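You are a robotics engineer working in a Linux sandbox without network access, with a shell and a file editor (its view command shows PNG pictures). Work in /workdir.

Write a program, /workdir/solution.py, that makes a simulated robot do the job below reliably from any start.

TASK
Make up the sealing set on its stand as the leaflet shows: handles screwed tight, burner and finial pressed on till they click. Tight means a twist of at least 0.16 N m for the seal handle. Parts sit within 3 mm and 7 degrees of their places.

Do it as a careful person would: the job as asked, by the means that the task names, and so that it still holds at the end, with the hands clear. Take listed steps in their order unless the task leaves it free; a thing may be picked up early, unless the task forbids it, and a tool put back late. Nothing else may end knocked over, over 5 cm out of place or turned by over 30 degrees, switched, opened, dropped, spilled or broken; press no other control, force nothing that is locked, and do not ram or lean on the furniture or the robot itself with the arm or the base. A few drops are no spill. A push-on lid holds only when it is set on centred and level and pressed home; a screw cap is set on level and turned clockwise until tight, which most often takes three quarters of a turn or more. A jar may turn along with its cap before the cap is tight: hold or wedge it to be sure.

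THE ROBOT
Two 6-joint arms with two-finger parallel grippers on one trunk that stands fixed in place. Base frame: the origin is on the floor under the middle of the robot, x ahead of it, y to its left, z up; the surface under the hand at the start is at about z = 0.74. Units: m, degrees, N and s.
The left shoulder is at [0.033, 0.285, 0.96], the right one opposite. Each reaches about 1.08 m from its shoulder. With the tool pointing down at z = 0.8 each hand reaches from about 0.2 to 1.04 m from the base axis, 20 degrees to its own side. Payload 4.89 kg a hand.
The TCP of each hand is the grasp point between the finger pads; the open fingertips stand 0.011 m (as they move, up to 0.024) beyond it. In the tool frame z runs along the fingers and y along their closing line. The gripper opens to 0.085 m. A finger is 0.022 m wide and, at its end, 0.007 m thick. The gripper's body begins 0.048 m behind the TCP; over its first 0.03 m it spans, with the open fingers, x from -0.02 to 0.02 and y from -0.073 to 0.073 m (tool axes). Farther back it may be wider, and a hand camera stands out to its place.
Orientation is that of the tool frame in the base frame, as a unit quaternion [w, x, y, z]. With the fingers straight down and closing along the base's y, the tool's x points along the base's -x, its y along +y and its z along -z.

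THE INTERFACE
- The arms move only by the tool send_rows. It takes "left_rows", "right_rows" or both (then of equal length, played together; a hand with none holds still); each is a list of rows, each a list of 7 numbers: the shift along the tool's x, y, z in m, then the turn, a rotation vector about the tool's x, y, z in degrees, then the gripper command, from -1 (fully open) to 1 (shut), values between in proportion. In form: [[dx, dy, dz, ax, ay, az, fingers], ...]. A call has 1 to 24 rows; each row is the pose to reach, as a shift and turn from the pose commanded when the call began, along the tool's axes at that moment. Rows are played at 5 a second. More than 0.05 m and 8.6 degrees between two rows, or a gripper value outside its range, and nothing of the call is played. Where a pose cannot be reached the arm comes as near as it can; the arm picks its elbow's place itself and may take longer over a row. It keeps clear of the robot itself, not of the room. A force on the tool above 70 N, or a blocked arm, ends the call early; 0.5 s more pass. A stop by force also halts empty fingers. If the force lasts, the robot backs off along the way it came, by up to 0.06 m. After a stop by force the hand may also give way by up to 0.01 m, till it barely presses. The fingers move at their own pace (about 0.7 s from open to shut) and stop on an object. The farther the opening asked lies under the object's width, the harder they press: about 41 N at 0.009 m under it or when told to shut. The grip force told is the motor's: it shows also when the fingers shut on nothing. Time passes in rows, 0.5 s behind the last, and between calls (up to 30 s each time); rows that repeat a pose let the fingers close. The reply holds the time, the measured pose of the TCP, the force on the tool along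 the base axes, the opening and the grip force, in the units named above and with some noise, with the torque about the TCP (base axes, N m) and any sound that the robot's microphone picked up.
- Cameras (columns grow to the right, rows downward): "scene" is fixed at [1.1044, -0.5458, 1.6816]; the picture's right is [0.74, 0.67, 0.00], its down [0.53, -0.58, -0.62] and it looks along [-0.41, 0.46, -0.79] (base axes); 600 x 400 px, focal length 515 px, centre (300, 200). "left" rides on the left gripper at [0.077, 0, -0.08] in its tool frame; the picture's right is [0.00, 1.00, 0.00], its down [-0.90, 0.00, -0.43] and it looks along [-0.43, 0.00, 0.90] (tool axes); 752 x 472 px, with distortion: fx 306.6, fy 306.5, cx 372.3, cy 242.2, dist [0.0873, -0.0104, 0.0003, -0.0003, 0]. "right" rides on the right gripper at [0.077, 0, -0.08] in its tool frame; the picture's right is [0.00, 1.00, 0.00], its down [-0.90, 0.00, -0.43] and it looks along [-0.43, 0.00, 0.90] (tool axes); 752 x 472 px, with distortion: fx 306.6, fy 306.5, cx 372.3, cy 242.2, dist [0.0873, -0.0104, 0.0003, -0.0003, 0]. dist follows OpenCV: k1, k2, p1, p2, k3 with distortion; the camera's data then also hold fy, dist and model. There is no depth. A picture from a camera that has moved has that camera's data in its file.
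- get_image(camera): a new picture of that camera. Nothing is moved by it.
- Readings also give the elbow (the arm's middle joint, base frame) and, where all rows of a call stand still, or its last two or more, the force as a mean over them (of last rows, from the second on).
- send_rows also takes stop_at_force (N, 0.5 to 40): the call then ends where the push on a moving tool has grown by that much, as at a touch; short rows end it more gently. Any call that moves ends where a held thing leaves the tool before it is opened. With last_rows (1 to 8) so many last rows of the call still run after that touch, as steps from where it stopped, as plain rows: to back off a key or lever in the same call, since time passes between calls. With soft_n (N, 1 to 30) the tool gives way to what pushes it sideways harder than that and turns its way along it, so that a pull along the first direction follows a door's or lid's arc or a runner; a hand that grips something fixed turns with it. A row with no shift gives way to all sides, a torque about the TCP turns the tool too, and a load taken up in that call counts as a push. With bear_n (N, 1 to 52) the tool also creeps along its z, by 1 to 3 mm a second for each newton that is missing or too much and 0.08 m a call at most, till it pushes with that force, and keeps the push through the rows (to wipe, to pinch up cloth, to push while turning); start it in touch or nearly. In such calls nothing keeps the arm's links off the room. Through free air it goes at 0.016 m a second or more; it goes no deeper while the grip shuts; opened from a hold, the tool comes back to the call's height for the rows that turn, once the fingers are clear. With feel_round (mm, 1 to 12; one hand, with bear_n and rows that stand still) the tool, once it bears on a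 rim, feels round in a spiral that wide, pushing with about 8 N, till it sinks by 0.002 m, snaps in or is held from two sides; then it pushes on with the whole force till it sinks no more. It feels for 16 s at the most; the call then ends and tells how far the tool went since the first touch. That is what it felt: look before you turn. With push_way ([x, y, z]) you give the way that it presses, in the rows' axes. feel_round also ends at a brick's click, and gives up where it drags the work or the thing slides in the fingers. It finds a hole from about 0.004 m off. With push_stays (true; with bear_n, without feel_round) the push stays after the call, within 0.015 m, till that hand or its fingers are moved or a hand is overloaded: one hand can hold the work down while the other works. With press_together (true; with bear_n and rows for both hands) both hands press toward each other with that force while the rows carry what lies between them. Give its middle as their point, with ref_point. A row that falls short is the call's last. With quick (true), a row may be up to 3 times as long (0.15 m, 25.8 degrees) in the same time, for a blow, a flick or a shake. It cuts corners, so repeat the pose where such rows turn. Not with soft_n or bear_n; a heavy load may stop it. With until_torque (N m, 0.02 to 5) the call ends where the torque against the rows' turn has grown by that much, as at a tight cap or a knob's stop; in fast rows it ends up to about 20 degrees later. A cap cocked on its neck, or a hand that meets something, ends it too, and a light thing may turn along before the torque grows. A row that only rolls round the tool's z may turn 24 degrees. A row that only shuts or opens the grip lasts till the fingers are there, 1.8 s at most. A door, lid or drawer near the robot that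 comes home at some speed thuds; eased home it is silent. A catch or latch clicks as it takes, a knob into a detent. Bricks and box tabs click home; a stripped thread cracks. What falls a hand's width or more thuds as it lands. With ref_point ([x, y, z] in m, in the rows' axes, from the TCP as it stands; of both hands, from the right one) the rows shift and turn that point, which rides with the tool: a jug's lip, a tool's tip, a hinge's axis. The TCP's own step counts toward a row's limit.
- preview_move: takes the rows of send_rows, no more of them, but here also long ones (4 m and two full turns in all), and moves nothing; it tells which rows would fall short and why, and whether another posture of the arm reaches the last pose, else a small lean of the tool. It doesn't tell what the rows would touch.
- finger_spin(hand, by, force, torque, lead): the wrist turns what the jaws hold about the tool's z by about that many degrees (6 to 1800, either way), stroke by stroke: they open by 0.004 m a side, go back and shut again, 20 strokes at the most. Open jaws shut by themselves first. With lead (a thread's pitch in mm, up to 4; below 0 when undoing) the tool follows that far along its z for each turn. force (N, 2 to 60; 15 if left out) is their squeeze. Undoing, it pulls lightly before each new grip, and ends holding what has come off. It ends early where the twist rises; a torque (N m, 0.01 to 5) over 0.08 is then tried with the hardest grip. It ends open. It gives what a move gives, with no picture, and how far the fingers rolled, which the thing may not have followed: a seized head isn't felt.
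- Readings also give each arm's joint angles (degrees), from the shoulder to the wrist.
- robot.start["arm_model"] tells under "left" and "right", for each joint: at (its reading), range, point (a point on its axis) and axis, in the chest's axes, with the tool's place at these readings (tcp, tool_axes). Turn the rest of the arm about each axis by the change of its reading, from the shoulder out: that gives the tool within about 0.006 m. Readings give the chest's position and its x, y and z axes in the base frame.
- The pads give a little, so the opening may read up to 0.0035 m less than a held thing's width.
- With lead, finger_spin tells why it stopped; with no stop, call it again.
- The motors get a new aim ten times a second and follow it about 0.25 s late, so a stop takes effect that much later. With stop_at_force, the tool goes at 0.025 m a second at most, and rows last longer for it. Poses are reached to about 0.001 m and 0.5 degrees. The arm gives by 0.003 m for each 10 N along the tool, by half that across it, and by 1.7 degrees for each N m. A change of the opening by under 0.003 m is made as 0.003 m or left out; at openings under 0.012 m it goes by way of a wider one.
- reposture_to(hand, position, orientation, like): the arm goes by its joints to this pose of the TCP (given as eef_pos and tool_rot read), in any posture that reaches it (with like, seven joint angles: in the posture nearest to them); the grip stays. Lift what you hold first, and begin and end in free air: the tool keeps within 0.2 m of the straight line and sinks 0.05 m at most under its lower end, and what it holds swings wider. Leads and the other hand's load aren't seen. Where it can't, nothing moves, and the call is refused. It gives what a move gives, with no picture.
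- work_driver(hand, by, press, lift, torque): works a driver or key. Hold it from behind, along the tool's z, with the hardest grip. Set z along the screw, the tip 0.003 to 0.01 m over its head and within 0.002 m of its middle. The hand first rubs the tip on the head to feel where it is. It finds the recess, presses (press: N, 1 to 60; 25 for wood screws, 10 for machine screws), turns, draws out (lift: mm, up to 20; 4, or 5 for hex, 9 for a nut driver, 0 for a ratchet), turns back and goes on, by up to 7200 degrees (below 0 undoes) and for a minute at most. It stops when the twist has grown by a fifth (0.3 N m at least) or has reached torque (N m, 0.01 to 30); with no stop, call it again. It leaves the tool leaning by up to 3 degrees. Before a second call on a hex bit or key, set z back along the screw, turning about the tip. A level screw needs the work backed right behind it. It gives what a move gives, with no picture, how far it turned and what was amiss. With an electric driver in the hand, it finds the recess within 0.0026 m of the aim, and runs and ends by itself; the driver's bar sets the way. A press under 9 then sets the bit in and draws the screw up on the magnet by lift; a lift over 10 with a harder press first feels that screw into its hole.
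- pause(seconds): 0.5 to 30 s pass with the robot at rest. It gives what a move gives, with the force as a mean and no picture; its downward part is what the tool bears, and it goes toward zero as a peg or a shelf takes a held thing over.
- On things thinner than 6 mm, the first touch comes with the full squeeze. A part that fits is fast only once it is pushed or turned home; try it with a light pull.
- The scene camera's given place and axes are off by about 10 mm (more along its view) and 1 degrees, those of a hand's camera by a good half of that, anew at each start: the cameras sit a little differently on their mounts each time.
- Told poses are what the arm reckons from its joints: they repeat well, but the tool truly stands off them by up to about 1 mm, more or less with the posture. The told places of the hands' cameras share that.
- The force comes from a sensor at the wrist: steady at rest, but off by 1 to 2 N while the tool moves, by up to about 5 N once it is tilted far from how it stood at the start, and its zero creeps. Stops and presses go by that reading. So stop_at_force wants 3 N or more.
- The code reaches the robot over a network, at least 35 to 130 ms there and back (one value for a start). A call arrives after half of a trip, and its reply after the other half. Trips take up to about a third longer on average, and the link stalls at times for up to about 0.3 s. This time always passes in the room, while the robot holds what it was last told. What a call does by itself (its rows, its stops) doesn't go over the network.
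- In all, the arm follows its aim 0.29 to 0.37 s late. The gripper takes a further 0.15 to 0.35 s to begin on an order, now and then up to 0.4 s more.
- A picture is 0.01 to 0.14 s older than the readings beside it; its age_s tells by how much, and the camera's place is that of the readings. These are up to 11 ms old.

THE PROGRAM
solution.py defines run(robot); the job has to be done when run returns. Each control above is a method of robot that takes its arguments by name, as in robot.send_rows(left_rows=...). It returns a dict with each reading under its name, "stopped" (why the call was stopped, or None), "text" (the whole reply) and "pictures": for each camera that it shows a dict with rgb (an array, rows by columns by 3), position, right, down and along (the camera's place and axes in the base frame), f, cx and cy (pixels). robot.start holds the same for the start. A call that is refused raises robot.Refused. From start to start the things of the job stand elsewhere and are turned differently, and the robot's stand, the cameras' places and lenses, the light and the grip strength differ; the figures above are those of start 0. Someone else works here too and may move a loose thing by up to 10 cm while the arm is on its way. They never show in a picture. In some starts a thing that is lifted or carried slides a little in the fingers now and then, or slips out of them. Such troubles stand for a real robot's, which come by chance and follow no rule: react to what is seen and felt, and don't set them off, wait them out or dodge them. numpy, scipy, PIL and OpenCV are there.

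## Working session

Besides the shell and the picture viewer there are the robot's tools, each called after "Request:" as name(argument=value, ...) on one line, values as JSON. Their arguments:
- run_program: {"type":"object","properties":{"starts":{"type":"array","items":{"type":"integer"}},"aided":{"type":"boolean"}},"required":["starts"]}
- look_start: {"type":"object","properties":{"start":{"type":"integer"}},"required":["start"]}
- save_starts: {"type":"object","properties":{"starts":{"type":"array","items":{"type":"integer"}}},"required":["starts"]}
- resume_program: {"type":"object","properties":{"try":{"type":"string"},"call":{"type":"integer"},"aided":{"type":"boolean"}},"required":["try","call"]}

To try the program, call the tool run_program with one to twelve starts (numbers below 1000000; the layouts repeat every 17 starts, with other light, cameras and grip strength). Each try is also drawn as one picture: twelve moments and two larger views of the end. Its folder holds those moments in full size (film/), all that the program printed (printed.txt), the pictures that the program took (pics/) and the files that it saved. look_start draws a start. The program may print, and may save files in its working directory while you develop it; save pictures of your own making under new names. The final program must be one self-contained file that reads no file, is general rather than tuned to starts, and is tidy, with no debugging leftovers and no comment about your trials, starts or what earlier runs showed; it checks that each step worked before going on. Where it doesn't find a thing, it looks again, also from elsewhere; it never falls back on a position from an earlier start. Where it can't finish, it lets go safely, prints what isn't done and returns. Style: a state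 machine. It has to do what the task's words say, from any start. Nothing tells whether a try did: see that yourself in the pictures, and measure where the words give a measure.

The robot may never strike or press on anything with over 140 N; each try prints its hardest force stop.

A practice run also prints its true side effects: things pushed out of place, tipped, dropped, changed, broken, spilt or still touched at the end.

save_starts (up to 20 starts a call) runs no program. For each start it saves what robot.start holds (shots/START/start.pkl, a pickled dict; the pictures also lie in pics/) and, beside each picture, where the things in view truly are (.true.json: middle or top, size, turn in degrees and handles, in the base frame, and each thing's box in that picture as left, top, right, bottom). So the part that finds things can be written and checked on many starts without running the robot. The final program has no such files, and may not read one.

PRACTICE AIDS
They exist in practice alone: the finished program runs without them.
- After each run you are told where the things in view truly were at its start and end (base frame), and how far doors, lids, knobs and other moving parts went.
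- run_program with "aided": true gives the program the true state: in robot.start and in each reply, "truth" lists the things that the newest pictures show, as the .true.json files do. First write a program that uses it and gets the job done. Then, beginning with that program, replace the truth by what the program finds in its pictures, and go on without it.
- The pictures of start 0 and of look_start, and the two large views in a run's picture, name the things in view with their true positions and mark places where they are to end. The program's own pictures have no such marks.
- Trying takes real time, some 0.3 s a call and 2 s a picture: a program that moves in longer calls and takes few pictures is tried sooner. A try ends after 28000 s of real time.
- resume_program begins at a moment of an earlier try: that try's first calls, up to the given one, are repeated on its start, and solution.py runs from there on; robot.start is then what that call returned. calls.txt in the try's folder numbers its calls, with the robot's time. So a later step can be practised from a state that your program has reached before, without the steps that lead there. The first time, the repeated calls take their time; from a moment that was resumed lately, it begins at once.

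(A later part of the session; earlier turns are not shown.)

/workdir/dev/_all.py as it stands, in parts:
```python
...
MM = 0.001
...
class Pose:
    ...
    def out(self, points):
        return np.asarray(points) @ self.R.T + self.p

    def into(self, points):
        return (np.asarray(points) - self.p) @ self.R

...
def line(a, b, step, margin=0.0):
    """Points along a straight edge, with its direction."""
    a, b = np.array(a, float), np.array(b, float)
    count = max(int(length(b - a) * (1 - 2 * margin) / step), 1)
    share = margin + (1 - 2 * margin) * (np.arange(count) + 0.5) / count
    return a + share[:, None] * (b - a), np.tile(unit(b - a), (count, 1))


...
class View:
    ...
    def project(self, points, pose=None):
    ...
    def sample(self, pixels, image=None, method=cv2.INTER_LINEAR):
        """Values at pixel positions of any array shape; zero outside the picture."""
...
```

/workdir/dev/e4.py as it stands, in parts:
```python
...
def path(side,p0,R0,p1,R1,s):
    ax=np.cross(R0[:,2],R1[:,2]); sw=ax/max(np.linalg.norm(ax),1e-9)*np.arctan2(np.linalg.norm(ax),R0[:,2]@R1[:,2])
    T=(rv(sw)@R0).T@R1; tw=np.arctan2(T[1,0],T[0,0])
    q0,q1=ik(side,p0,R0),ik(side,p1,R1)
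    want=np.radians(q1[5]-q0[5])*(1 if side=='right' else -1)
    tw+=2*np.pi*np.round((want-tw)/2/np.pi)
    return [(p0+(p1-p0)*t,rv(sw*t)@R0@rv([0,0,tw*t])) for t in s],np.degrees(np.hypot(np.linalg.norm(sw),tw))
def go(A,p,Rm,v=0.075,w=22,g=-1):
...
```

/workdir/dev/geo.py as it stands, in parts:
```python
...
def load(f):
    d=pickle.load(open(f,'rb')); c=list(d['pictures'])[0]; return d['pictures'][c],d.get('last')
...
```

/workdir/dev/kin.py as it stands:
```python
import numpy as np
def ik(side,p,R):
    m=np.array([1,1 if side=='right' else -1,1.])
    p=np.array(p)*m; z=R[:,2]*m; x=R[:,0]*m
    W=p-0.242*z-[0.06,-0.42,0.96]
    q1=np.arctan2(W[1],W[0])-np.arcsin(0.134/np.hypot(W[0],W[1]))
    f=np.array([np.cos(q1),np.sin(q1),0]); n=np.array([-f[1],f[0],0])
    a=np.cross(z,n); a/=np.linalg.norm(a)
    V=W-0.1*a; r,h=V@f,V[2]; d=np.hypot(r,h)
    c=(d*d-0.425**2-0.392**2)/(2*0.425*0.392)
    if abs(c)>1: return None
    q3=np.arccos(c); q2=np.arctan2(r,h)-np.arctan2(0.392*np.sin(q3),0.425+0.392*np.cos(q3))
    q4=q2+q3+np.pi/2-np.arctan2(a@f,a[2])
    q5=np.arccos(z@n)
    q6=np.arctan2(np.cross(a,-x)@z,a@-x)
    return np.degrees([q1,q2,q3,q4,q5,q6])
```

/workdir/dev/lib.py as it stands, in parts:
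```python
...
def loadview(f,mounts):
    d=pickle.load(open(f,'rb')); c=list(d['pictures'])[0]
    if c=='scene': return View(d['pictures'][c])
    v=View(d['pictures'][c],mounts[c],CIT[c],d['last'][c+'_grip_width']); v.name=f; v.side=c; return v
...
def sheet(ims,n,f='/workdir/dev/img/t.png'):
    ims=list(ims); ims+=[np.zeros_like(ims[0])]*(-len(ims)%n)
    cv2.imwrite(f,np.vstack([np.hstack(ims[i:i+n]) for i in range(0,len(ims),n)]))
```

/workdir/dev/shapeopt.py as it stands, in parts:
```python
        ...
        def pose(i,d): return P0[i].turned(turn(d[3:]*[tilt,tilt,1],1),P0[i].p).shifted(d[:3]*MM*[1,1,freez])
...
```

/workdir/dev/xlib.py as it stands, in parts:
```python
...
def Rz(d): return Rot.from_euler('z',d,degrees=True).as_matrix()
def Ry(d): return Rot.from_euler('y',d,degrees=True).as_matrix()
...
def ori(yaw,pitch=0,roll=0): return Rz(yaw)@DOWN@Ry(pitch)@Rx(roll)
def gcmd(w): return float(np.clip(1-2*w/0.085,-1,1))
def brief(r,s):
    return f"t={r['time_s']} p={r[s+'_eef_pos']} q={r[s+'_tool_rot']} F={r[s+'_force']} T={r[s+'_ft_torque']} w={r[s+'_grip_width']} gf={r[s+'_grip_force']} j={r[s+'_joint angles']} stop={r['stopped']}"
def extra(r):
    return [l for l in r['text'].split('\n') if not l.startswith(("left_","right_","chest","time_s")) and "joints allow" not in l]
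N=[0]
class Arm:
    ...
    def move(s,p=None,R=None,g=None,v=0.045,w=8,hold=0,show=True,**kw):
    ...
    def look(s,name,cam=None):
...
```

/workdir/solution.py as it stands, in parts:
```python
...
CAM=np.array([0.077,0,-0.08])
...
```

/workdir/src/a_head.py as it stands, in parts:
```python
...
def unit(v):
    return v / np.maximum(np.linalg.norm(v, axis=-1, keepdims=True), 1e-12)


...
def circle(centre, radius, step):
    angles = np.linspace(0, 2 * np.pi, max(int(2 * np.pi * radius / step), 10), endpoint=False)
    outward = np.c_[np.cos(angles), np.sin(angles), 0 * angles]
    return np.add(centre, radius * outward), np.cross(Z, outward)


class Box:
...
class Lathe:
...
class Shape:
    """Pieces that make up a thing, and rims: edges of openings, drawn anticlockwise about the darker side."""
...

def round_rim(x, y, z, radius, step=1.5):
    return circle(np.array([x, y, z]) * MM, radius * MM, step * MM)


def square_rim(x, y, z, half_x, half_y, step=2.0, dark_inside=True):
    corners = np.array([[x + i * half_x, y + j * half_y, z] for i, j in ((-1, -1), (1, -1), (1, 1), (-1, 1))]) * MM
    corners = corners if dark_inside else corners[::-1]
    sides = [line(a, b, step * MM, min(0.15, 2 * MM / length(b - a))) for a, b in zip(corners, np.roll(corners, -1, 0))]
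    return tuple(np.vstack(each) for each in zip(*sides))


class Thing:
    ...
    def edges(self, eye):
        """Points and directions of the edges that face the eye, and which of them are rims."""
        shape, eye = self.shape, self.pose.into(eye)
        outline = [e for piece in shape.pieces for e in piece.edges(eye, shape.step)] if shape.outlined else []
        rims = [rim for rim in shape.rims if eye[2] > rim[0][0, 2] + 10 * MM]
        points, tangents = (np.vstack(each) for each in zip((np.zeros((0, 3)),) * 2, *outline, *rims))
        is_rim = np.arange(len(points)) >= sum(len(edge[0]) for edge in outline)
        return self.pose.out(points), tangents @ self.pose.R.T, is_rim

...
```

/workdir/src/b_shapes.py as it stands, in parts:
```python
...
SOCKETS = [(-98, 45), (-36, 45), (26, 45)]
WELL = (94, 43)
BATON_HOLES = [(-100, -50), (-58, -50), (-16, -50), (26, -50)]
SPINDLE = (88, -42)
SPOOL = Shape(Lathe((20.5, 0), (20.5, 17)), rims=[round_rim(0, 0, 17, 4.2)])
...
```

View /workdir/start0/pics/000_scene.png

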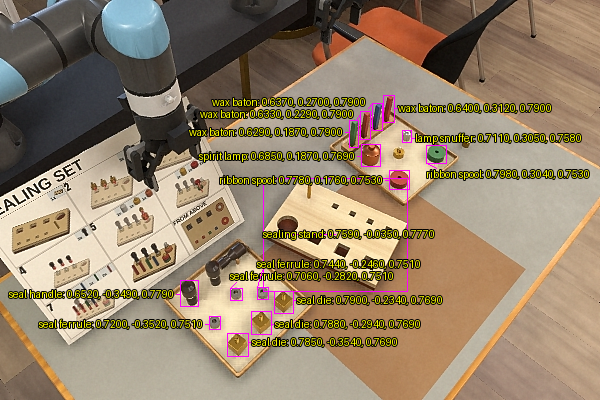

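```bash
cd /workdir; cat dev/shapeopt.py; ls runs/007_start1; python -c "
import cv2,numpy as np
ims=[cv2.imread(f'runs/007_start1/{n}.png') for n in ['L0','L1','L2','R0','R1','R2']]
cv2.imwrite('dev/img/t.png',np.vstack([np.hstack(ims[i:i+2]) for i in (0,2,4)]))"
```

```text
import sys; sys.path.insert(0,'/workdir/dev')
from lib import *
import lib
from scipy.spatial import cKDTree
def shapeopt(kind,make,x0,inst,sig=1.0,freez=False,rounds=(4,3,2,1.5,1.5),tilt=False):
    """inst: list of (thing, views)"""
    x=np.array(x0,float)
    for reach in rounds:
        SHAPES[kind]=make(*x)
        obs=[]
        for t,vs in inst:
            t.shape=SHAPES[kind]
            obs.append([(v,tr.found,tr.weights*(tr.weights>.2),tr.normals) for v in vs for tr in [trace(v,t,[],reach)] if len(tr.found)])
        P0=[t.pose for t,_ in inst]
        def pose(i,d): return P0[i].turned(turn(d[3:]*[tilt,tilt,1],1),P0[i].p).shifted(d[:3]*MM*[1,1,freez])
        def f(y):
            sh=make(*y[:len(x)]); sh.step=0.6*MM; out=[(y[:len(x)]-x0)/sig*.5,y[len(x):]*.1]
            for i,o in enumerate(obs):
                t=Thing(kind,pose(i,y[len(x)+6*i:len(x)+6*i+6])); t.shape=sh
                for v,q,w,nn in o:
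                    P,T,_=t.edges(v.pose.p); u=v.project(P); n=unit(v.project(P+1e-4*T)-u)[:,::-1]*[-1,1]
                    k=cKDTree(np.c_[u,n*6]).query(np.c_[q,nn*6])[1]
                    out.append(((u[k]-q)*n[k]).sum(1)*w)
            return np.concatenate(out)
        def jac(y):
            f0=f(y); return np.stack([(f(y+.03*e)-f(y-.03*e))/.06 for e in np.eye(len(y))],1)
        r=least_squares(f,np.r_[x,np.zeros(6*len(inst))],jac,loss='cauchy',f_scale=max(.4,reach/3),max_nfev=4)
        x=r.x[:len(x)]
        for i,(t,_) in enumerate(inst): t.pose=pose(i,r.x[len(x)+6*i:len(x)+6*i+6])
    SHAPES[kind]=make(*x)
    for t,_ in inst: t.shape=SHAPES[kind]
    print(kind,x,[np.round(t.pose.p*1000,1).tolist() for t,_ in inst],flush=True)
    return x
def crops(t,vs,size=330):
    o=[]
    for v in vs:
        h=int(t.shape.size*306/length(t.middle-v.pose.p)*1.0)+4
        o.append(cv2.resize(overlay(v,[t],t.middle,h,max(1,round(size/2/h))),(size,size)))
    return o
if __name__=='__main__':
    cal=pickle.load(open('dev/cal.pkl','rb')); M=cal[1][0]
    C={n:loadview(f'runs/004_start1/{n}.pkl',M) for n in ['die','fer','han','lamp','lamp2','fin','fin2']}
    V={s+str(i):loadview(f'runs/007_start1/{s}{i}.pkl',M) for s in 'LR' for i in range(7)}
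    Rv=[V['R0'],V['R1'],V['R2']];Lv=[V['L0'],V['L1'],V['L2']]
    ims=[]
    def go(kind,make,x0,ps,ns,sv,**kw):
        vs=[C[n] for n in ns]+sv; inst=[(Thing(kind,flat_pose(*p)),vs) for p in ps]
        for t,_ in inst:
            SHAPES[kind]=t.shape=make(*x0); fit(t,vs,[],(3,3,0),(0,0,5 if kind=='die' else 0))
        shapeopt(kind,make,x0,inst,**kw); ims.extend(crops(inst[0][0],vs[:2]))
    def onplane(v,uv,z): return least_squares(lambda x:v.project(np.r_[x,z])-uv,v.pose.p[:2]).x
    f=onplane(C['fin2'],(200+(1618-1224)/1.7,60+(742-459)/1.7),.758)
    go('die',lambda a,h,r,c:Shape(Box((-a,a),(-a,a),(0,h)),Lathe((r,h),(r,48),(c,49))),[13,25.5,3.8,2.8],[(.743,-.368,.745,86),(.742,-.308,.745,94)],['die','fer'],Rv)
    go('ferrule',lambda r,h,q:Shape(Lathe((r,0),(r,h)),rims=[round_rim(0,0,h,q,.8)]),[10.5,12,4.5],[(.677,-.369,.745),(.676,-.309,.745)],['die','fer'],Rv)
    go('lamp',lambda r,h,q,g,t:Shape(Lathe((r,0),(r,h),(q,g),(q,t))),[21.7,33,7.3,40,49],[(.663,.102,.745)],['lamp2','lamp'],Lv)
    go('burner',lambda r,h,q,g,w,t:Shape(Lathe((r,0),(r,h),(q,h+.1),(q,g),(w,g+2),(w,t))),[12.6,13.5,6,22,2.7,28],[(.6428,.170,.745)],['lamp','lamp2'],Lv)
    go('snuffer',lambda r,h,t:Shape(Lathe((r,0),(r,h),(r*.6,h+(t-h)*.7),(1,t))),[9,22.5,26],[(.642,.227,.745)],['lamp','lamp2'],Lv)
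    go('green spool',lambda r,h,q:Shape(Lathe((r,0),(r,h)),rims=[round_rim(0,0,h,q,.8)]),[21,17,4.5],[(.721,.176,.745)],['lamp','lamp2'],Lv)
    go('finial',lambda r,h,t:Shape(Lathe((r,0),(r,h),(r*.6,h+(t-h)*.7),(1,t))),[8.5,14,18],[(*f,.74)],['fin','fin2'],Lv)
    mk=lambda r0,r1,z1,r2,z2,r3,z3,r4,z4,r5:Shape(Lathe((r0,0),(r1,z1),(r2,z2),(r3,z3),(r4,z4),(r5,68)))
    SHAPES['handle']=mk(9.5,10.5,18,8,28,13,42,14,60,8)
    a=Thing('handle',flat_pose(.6083,-.311,.745)); R=turn(Z,116-90)@turn(Y,86)
    best=None
    for yaw in range(0,360,10):
        R=turn(Z,yaw)@turn(Y,86); b=Thing('handle',Pose(np.array([.569,-.255,.753])-R@[0,0,.034],R)); q=fit(b,Rv+[V['R3']],[a],(3,3,2),(3,3,5))
        if best is None or q[0]>best[0][0]: best=q,b
    b=best[1]; print(best[0],b.axis)
    shapeopt('handle',mk,[9.5,10.5,18,8,28,13,42,14,60,8],[(a,[C['han'],C['fer']]+Rv),(b,Rv+[V['R3'],C['han']])],sig=2,freez=True,tilt=True)
    ims+=crops(b,[C['han'],V['R1'],V['R0'],V['R3']])
    sheet(ims,6)
L0.pkl
L0.png
L1.pkl
L1.png
L2.pkl
L2.png
L3.pkl
L3.png
L4.pkl
L4.png
L5.pkl
L5.png
L6.pkl
L6.png
R0.pkl
R0.png
R1.pkl
R1.png
R2.pkl
R2.png
R3.pkl
R3.png
R4.pkl
R4.png
R5.pkl
R5.png
R6.pkl
R6.png
S.pkl
S.png
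calls.txt
film
film.png
log.txt
pics
printed.txt
solution.py
start.pkl
```

View /workdir/dev/img/t.png

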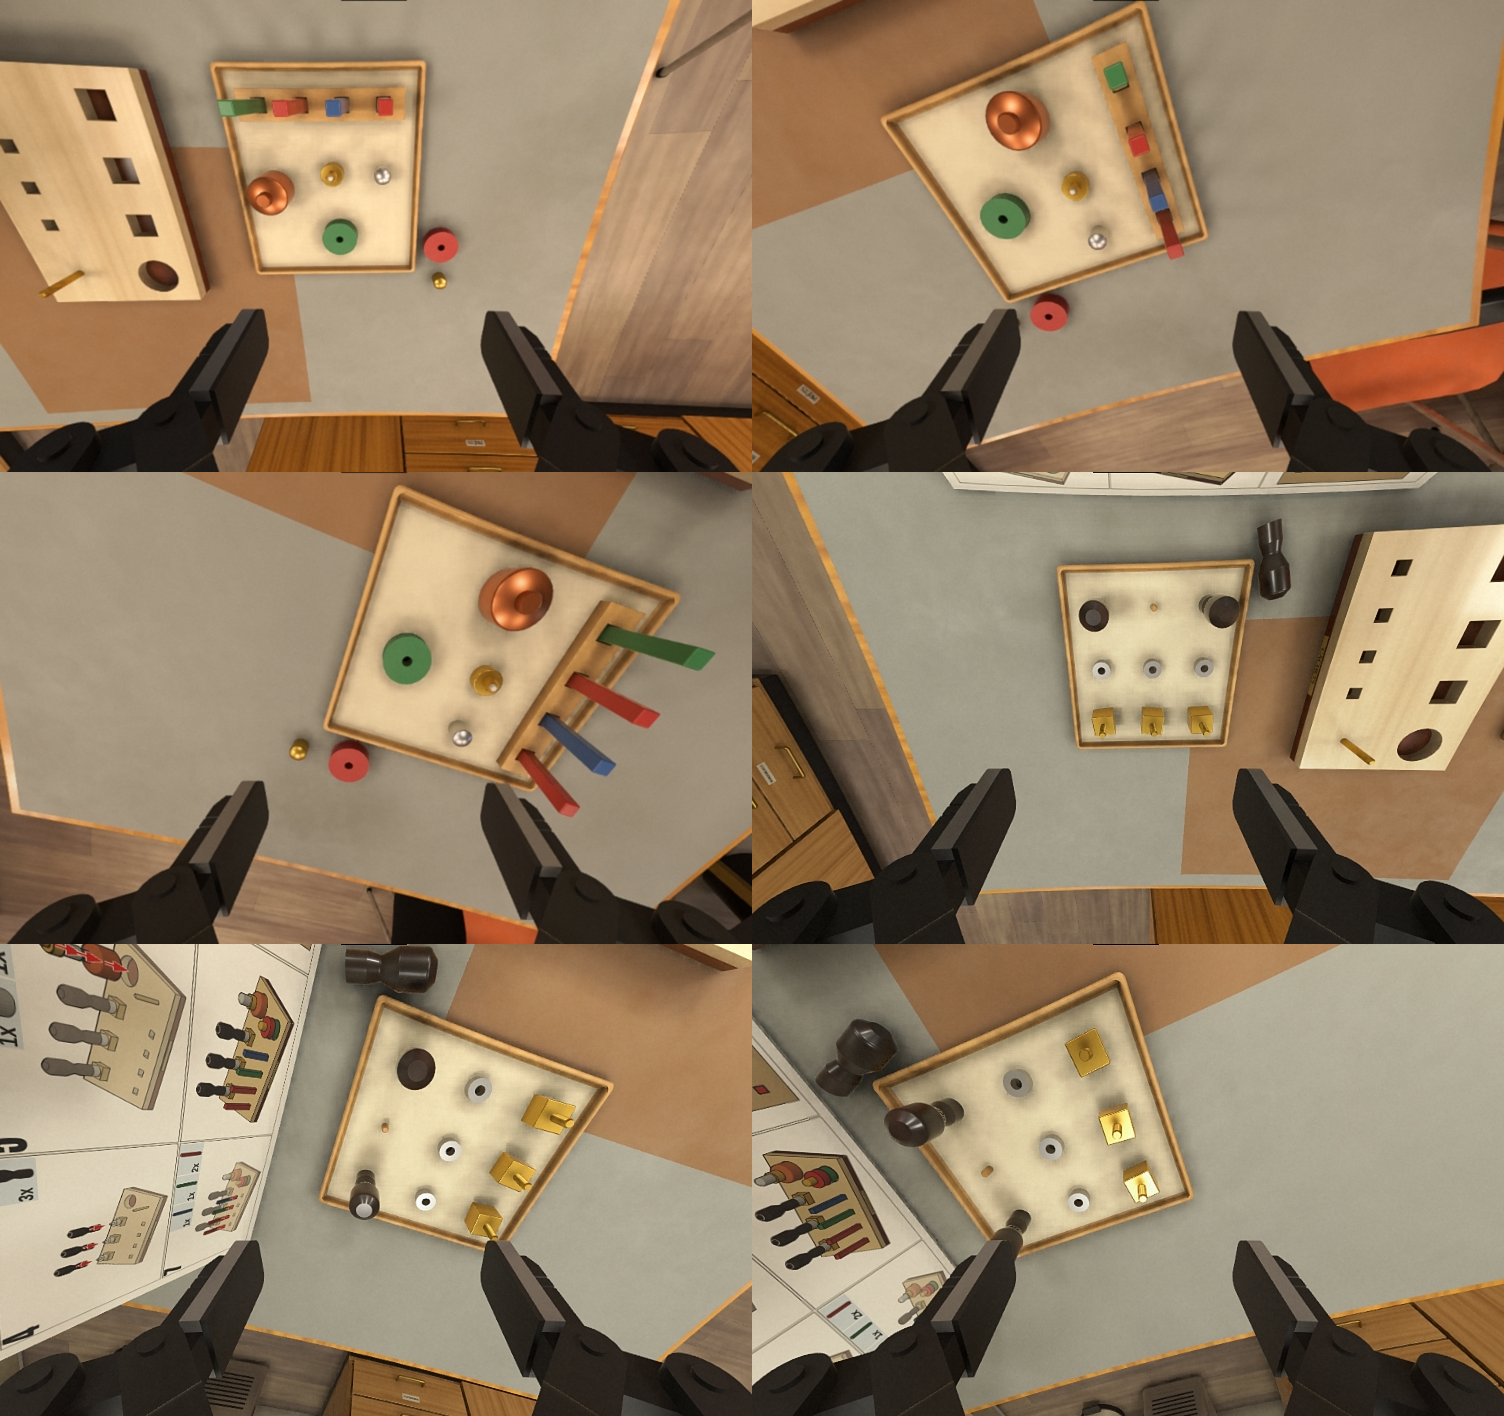

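```bash
cd /workdir; cat > dev/t_m1.py <<'E'
import sys; sys.path.insert(0,'/workdir/dev')
from lib import *
cal=pickle.load(open('dev/cal.pkl','rb'))
def ortho(v,pose,xr,yr,z,res=.25):
    g=np.stack(np.meshgrid(np.arange(*xr,res),np.arange(*yr,res),[z]),-1)[:,:,0]*MM
    return v.sample(v.project(pose.out(g)),method=cv2.INTER_CUBIC)[::-1,:,::-1].clip(0,255).astype(np.uint8)
if __name__=='__main__':
    s=1; M,p,R=cal[s]; P=Pose(p,R)
    V=[loadview(f'runs/007_start{s}/{a}{i}.pkl',M) for a in 'LR' for i in (3,4,5,6)]
    ims=[]
    for v in V[:6]:
        im=ortho(v,P,(50,130),(-85,75),28,.33).copy()
        for x in range(50,130,10): cv2.line(im,(int((x-50)/.33),0),(int((x-50)/.33),600),(255,0,0) if x==90 else (200,200,0),1)
        for y in range(-80,75,10): cv2.line(im,(0,int((75-y)/.33)),(600,int((75-y)/.33)),(255,0,0) if y==-40 else (200,200,0),1)
        ims.append(im); print(P.into(v.pose.p)*1000)
    sheet(ims,6)
E
python dev/t_m1.py
```

```text
[-34.24 -59.   271.11]
[-52.03  45.01 268.92]
[ 51.67  45.25 269.6 ]
[-52.33  22.9  275.83]
[-19.99  60.52 270.05]
[-55.79 -28.99 268.25]
```

View /workdir/dev/img/t.png

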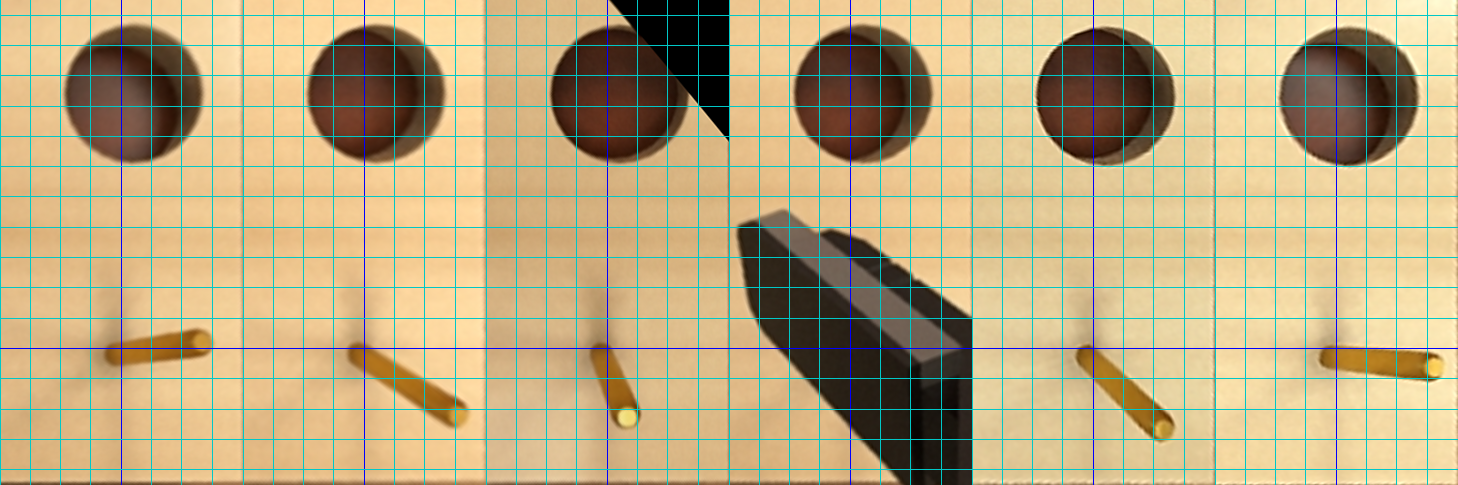

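```bash
cd /workdir; cat > dev/t_m2.py <<'E'
import sys; sys.path.insert(0,'/workdir/dev')
from t_m1 import *
ims=[]
for a in 'LR':
  for s in (0,2,4,5,6,8,9,11,12,14,16,1):
    M,p,R=cal[s]
    v=loadview(f'runs/007_start{s}/{a}0.pkl',M)
    m=1 if a=='L' else -1
    im=ortho(v,Pose((p[0]-.05,p[1]+m*.28,.74)),(-200,200),(-170,170),12,1.3).copy()
    cv2.putText(im,str(s),(5,20),0,.7,(255,0,0),2)
    ims.append(im)
sheet(ims,6)
E
python dev/t_m2.py
```

```text
(no output)
```

View /workdir/dev/img/t.png

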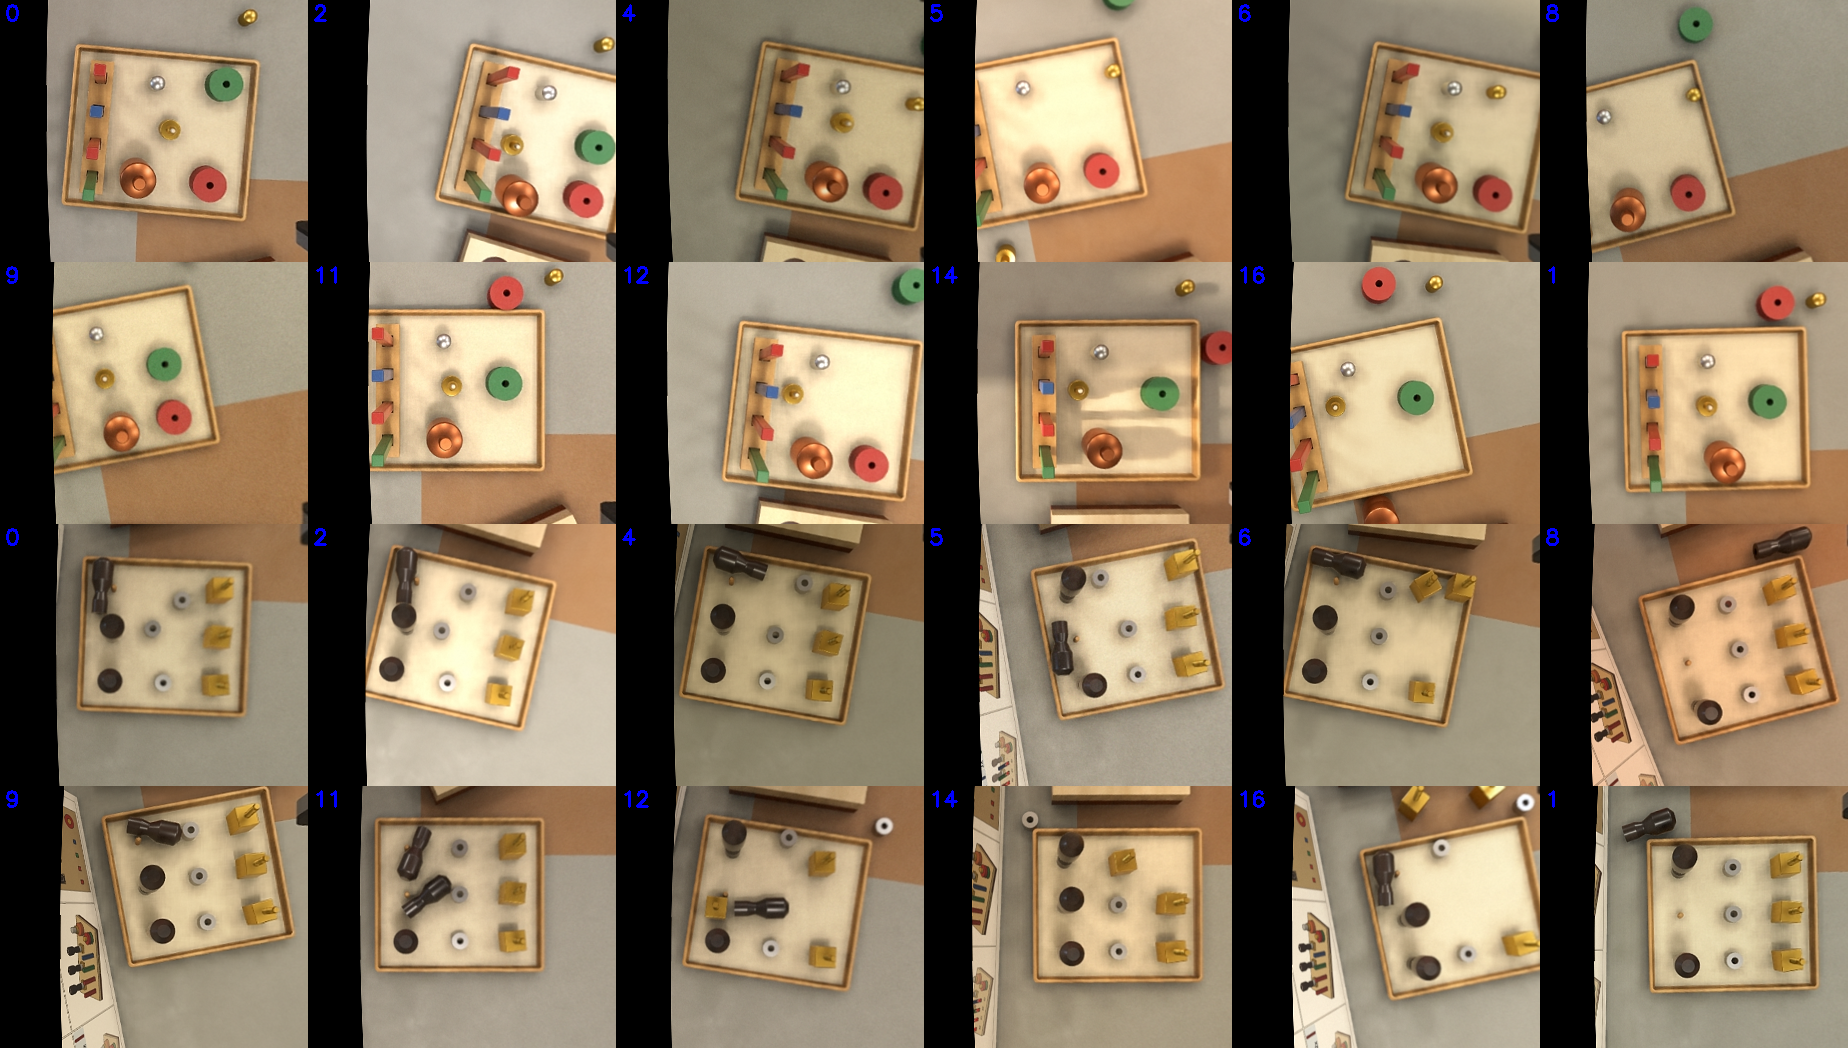

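```bash
cd /workdir; python - <<'E'
s=open('src/b_shapes.py').read()
a=s.index("SPOOL ="); 
s=s[:a]+'''SPOOL = Shape(Lathe((21.3, 0), (21.3, 17)), rims=[round_rim(0, 0, 17, 4.2, 1), round_rim(0, 0, 0, 4.2, 1, facing=-1)])
BATON = Shape(Box((-6, 6), (-6, 6), (0, 90)), step=2 * MM)
SHAPES = {
    'stand': Shape(Box((-130, 130), (-85, 85), (0, 28)), Lathe((3.5, 28), (3.5, 74), at=SPINDLE), outlined=False,
                   rims=[square_rim(0, 0, 28, 130, 85, 6, dark_inside=False), round_rim(*WELL, 28, 22.6, 2.5),
                         *(square_rim(x, y, 28, 13.5, 13.5, 2.5) for x, y in SOCKETS),
                         *(square_rim(x, y, 28, 6.6, 6.6) for x, y in BATON_HOLES)]),
    'die': Shape(Box((-12.7, 12.7), (-12.7, 12.7), (0, 26)), Lathe((3.8, 26), (3.8, 48), (3.2, 49))),
    'ferrule': Shape(Lathe((10.45, 0), (10.45, 12)),
                     rims=[round_rim(0, 0, 12, 4.2, 1), round_rim(0, 0, 0, 4.2, 1, facing=-1)]),
    'handle': Shape(Lathe((10, 0), (9.9, 16.5), (7.3, 26.6), (13.45, 39.6), (13.5, 61.5), (6.9, 68))),
    'lamp': Shape(Lathe((21.5, 0), (21.5, 33.4), (7.4, 40), (7.4, 48.5))),
    'burner': Shape(Lathe((12.5, 0), (12.5, 14.2), (5.8, 14.3), (5.8, 21.7), (2.3, 23.7), (2.3, 28.4))),
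    'snuffer': Shape(Lathe((9.3, 0), (9.3, 21.6), (5.6, 24.7), (1, 26))),
    'green spool': SPOOL,
    'red spool': SPOOL,
    'finial': Shape(Lathe((8.7, 0), (8.7, 15.5), (5.2, 17.3), (1, 18))),
    'red baton': BATON,
    'green baton': BATON,
    'blue baton': BATON,
}
'''
open('src/b_shapes.py','w').write(s)
s=open('src/a_head.py').read()
s=s.replace('''def round_rim(x, y, z, radius, step=1.5):
    return circle(np.array([x, y, z]) * MM, radius * MM, step * MM)
''','''def round_rim(x, y, z, radius, step=1.5, facing=1):
    points, tangents = circle(np.array([x, y, z]) * MM, radius * MM, step * MM)
    return points, facing * tangents, facing
''').replace("    return tuple(np.vstack(each) for each in zip(*sides))","    return *(np.vstack(each) for each in zip(*sides)), 1")
s=s.replace("rims = [rim for rim in shape.rims if eye[2] > rim[0][0, 2] + 10 * MM]","rims = [(points, tangents) for points, tangents, facing in shape.rims\n                if facing * unit(eye - points[0])[2] > 0.25]")
open('src/a_head.py','w').write(s)
E
cat > dev/e5.py <<'E'
def run(robot):
    N[0]=1
    R=Arm(robot,'right'); L=Arm(robot,'left')
    go(R,[0.45,-0.3,1.08],ori(0))
    go(R,[0.45,-0.22,1.04],ori(45+180,0)@Ry(0) if 0 else Rz(45)@np.array([[0,0,1.],[0,-1,0],[1,0,0]]))
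    print(brief(R.r,'right'),extra(R.r))
    k=0
    for yaw,w in ((135,.085),(135,.04),(135,.015),(45,.015),(45,.045),(45,.085),(-45,.03),(0,.03)):
        go(L,[0.60,-0.07,0.97],ori(yaw-0),g=gcmd(w)); L.move(hold=4,show=False)
        R.r=L.r; R.look('G%d'%k); k+=1; print(brief(L.r,'left')[:120],extra(L.r))
E
cat dev/xlib.py dev/kin.py > solution.py; sed -n '1,/^LOG/p' dev/e4.py | grep -v ^LOG >> solution.py; cat dev/e5.py >> solution.py
python - <<'E'
import sys; sys.path.insert(0,'/workdir')
from solution import *
print(ik('right',[0.45,-0.22,1.04],Rz(45)@np.array([[0,0,1.],[0,-1,0],[1,0,0]])))
for y in (135,45,-45,0): print(ik('left',[0.60,-0.07,0.97],ori(y)))
print(ik('right',[0.45,-0.3,1.08],ori(0)))
E
```

```text
[-29.85257354  29.29392668 155.45994028 274.75386696  15.14742646
 180.        ]
[ 31.63148159  34.02237815  70.79476344 104.81714159  90.
 166.63148159]
[ 31.63148159  34.02237815  70.79476344 104.81714159  90.
  76.63148159]
[ 31.63148159  34.02237815  70.79476344 104.81714159  90.
 -13.36851841]
[ 31.63148159  34.02237815  70.79476344 104.81714159  90.
  31.63148159]
[ -2.06871092 -14.07450207 111.43821133  97.36370927  90.
  -2.06871092]
```

```bash
cd /workdir; python - <<'E'
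import sys; sys.path.insert(0,'/workdir')
from solution import *
np.set_printoptions(precision=2,suppress=True)
for az in (30,45,60):
  for pitch in (-60,-70):
    Rm=ori(az,pitch); p=np.array([0.72,0.05,1.04])-Rm@(CAM+0.30*np.array([-.43,0,.9]))
    print(az,pitch,p,Rm[:,2],ik('right',p,Rm))
print(ik('left',[0.72,0.05,.97],ori(135)))
E
```

```text
30 -60 [ 0.55 -0.05  1.09] [ 0.75  0.43 -0.5 ] [ 21.83   6.19 124.96 190.89  82.93  -4.11]
30 -70 [ 0.55 -0.05  1.06] [ 0.81  0.47 -0.34] [ 21.31  15.38 130.56 215.72  81.84  -2.99]
45 -60 [ 0.59 -0.08  1.09] [ 0.61  0.61 -0.5 ] [  7.82   5.53 124.67 184.28  58.45 -20.77]
45 -70 [ 0.58 -0.09  1.06] [ 0.66  0.66 -0.34] [  5.66  14.94 130.34 210.08  53.44 -15.66]
60 -60 [ 0.62 -0.12  1.09] [ 0.43  0.75 -0.5 ] [ -1.31   8.78 117.69 166.21  40.56 -42.42]
60 -70 [ 0.62 -0.12  1.06] [ 0.47  0.81 -0.34] [ -3.99  17.5  123.22 191.02  32.38 -35.03]
[ 19.07  37.98  64.24 102.22  90.   154.07]
```

```bash
cd /workdir; cat > dev/e5.py <<'E'
def run(robot):
    N[0]=1
    R=Arm(robot,'right'); L=Arm(robot,'left')
    go(R,[0.55,-0.15,1.08],ori(45,-30))
    go(R,[0.58,-0.09,1.06],ori(45,-70))
    print(brief(R.r,'right'),extra(R.r))
    k=0
    for yaw,w in ((135,.085),(135,.04),(135,.015),(45,.015),(45,.045),(45,.085),(-45,.03),(0,.03)):
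        go(L,[0.74,0.07,0.99],ori(yaw-0),g=gcmd(w)); L.move(hold=4,show=False)
        R.r=L.r; R.look('G%d'%k); k+=1; print(brief(L.r,'left')[:120],extra(L.r))
E
cat dev/xlib.py dev/kin.py > solution.py; sed -n '1,/^LOG/p' dev/e4.py | grep -v ^LOG >> solution.py; cat dev/e5.py >> solution.py
```

```text
(no output)
```

Request:
run_program(starts=[1])

```text
start 1: the program ran to its end; ended at 32 s after 26 calls; force stops 0; side effects: none; picture: runs/008_start1/film.png
truly, at the start (base frame, m): sealing stand middle [0.677, -0.092, 0.777], turned 0.0 degrees; seal die middle [0.744, -0.428, 0.769], turned 97.0 degrees; seal ferrule middle [0.678, -0.429, 0.751], turned 91.0 degrees; seal die middle [0.743, -0.368, 0.769], turned 86.0 degrees; seal ferrule middle [0.677, -0.369, 0.751], turned 91.0 degrees; seal die middle [0.742, -0.308, 0.769], turned 94.0 degrees; seal ferrule middle [0.676, -0.309, 0.751], turned 91.0 degrees; spirit lamp middle [0.663, 0.102, 0.769], turned 93.0 degrees; lamp snuffer middle [0.642, 0.227, 0.758], turned 91.0 degrees; ribbon spool middle [0.721, 0.176, 0.753], turned 91.0 degrees; ribbon spool middle [0.734, 0.303, 0.748], turned 25.0 degrees; wax baton middle [0.571, 0.227, 0.79], turned 91.0 degrees; wax baton middle [0.573, 0.143, 0.79], turned 91.0 degrees; wax baton middle [0.574, 0.101, 0.79], turned 91.0 degrees; wax baton middle [0.572, 0.185, 0.79], turned 91.0 degrees; seal handle middle [0.61, -0.431, 0.779], turned 91.0 degrees
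truly, at the end (base frame, m): sealing stand middle [0.677, -0.092, 0.777], turned 0.0 degrees; seal die middle [0.744, -0.428, 0.769], turned 97.0 degrees; seal ferrule middle [0.678, -0.429, 0.751], turned 91.0 degrees; seal die middle [0.743, -0.368, 0.769], turned 86.0 degrees; seal ferrule middle [0.677, -0.369, 0.751], turned 91.0 degrees; seal die middle [0.742, -0.308, 0.769], turned 94.0 degrees; seal ferrule middle [0.676, -0.309, 0.751], turned 91.0 degrees; spirit lamp middle [0.663, 0.102, 0.769], turned 93.0 degrees; lamp snuffer middle [0.642, 0.227, 0.758], turned 91.0 degrees; ribbon spool middle [0.721, 0.176, 0.753], turned 91.0 degrees; ribbon spool middle [0.734, 0.303, 0.748], turned 25.0 degrees; wax baton middle [0.571, 0.227, 0.79], turned 91.0 degrees; wax baton middle [0.573, 0.143, 0.79], turned 91.0 degrees; wax baton middle [0.574, 0.101, 0.79], turned 91.0 degrees; wax baton middle [0.572, 0.185, 0.79], turned 91.0 degrees; seal handle middle [0.61, -0.431, 0.779], turned 91.0 degrees
t=3.8 p=[0.58, -0.0918, 1.0632] q=[0.519, -0.317, 0.765, 0.213] F=[5.7, -6.4, -2.3] T=[0.61, -0.11, 1.25] w=0.0851 gf=0.1 j=[5.5, 12.3, 0.0, 130.2, 205.1, 53.9, -17.0] stop=stopped in row 5 (right hand): the arm was blocked (forearm on something outside); the commanded pose is now the measured one ['the right forearm leant on something, up to 51 N', 'hardest press of base, trunk or arm so far: 33 N', 'stops so far: 1', 'stopped in row 5 (right hand): the arm was blocked (forearm on something outside); the commanded pose is now the measured one']
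t=8.1 p=[0.7401, 0.0704, 0.99] q=[0.0, 0.924, -0.384, -0.001] F=[-0.1, -0.3, 0.5] T=[0.04, 0.03, 0.01] w=0.0851 gf=0.0 j ['hardest press of base, trunk or arm so far: 33 N', 'stops so far: 1']
t=11.6 p=[0.7394, 0.0694, 0.9902] q=[0.0, 0.924, -0.383, -0.001] F=[-0.4, -0.4, 0.4] T=[0.06, -0.03, 0.01] w=0.0403 gf=0 ['hardest press of base, trunk or arm so far: 33 N', 'stops so far: 1']
t=14.5 p=[0.7401, 0.0703, 0.9899] q=[0.0, 0.924, -0.383, -0.001] F=[-0.3, 0.0, 0.3] T=[0.0, -0.02, 0.0] w=0.0157 gf=0.1  ['hardest press of base, trunk or arm so far: 33 N', 'stops so far: 1']
t=18.4 p=[0.7404, 0.0699, 0.99] q=[0.001, -0.385, 0.923, -0.001] F=[0.0, -0.1, 0.5] T=[0.01, 0.01, 0.01] w=0.0157 gf=0.1 ['hardest press of base, trunk or arm so far: 33 N', 'stops so far: 1']
t=21.4 p=[0.7404, 0.0699, 0.99] q=[0.001, -0.381, 0.925, -0.001] F=[-0.1, -0.4, 0.5] T=[0.04, 0.01, 0.0] w=0.0456 gf=0.0 ['hardest press of base, trunk or arm so far: 33 N', 'stops so far: 1']
t=24.9 p=[0.7396, 0.0704, 0.9898] q=[0.001, -0.385, 0.923, -0.001] F=[0.2, -0.4, -0.2] T=[0.05, 0.04, 0.01] w=0.0851 gf= ['hardest press of base, trunk or arm so far: 33 N', 'stops so far: 1']
t=28.8 p=[0.7404, 0.07, 0.9906] q=[0.0, 0.383, 0.924, 0.0] F=[0.3, 0.0, -0.8] T=[0.01, 0.06, 0.01] w=0.0305 gf=0.1 j=[17 ['hardest press of base, trunk or arm so far: 33 N', 'stops so far: 1']
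t=32.3 p=[0.7396, 0.0694, 0.9895] q=[0.0, 0.002, 1.0, 0.0] F=[-0.1, 0.0, 0.6] T=[0.01, 0.0, 0.01] w=0.0305 gf=0.0 j=[17. ['hardest press of base, trunk or arm so far: 33 N', 'stops so far: 1']
```

```bash
cd /workdir; python -c "
import cv2,numpy as np
ims=[cv2.imread(f'runs/008_start1/G{n}.png')[:,126:626] for n in range(8)]
cv2.imwrite('dev/img/t.png',np.vstack([np.hstack(ims[i:i+4]) for i in (0,4)]))"; ls runs/008_start1/film
```

```text
00_0s.png
01_6s.png
02_6s.png
03_12s.png
04_12s.png
05_17s.png
06_17s.png
07_23s.png
08_23s.png
09_29s.png
10_29s.png
11_32s.png
```

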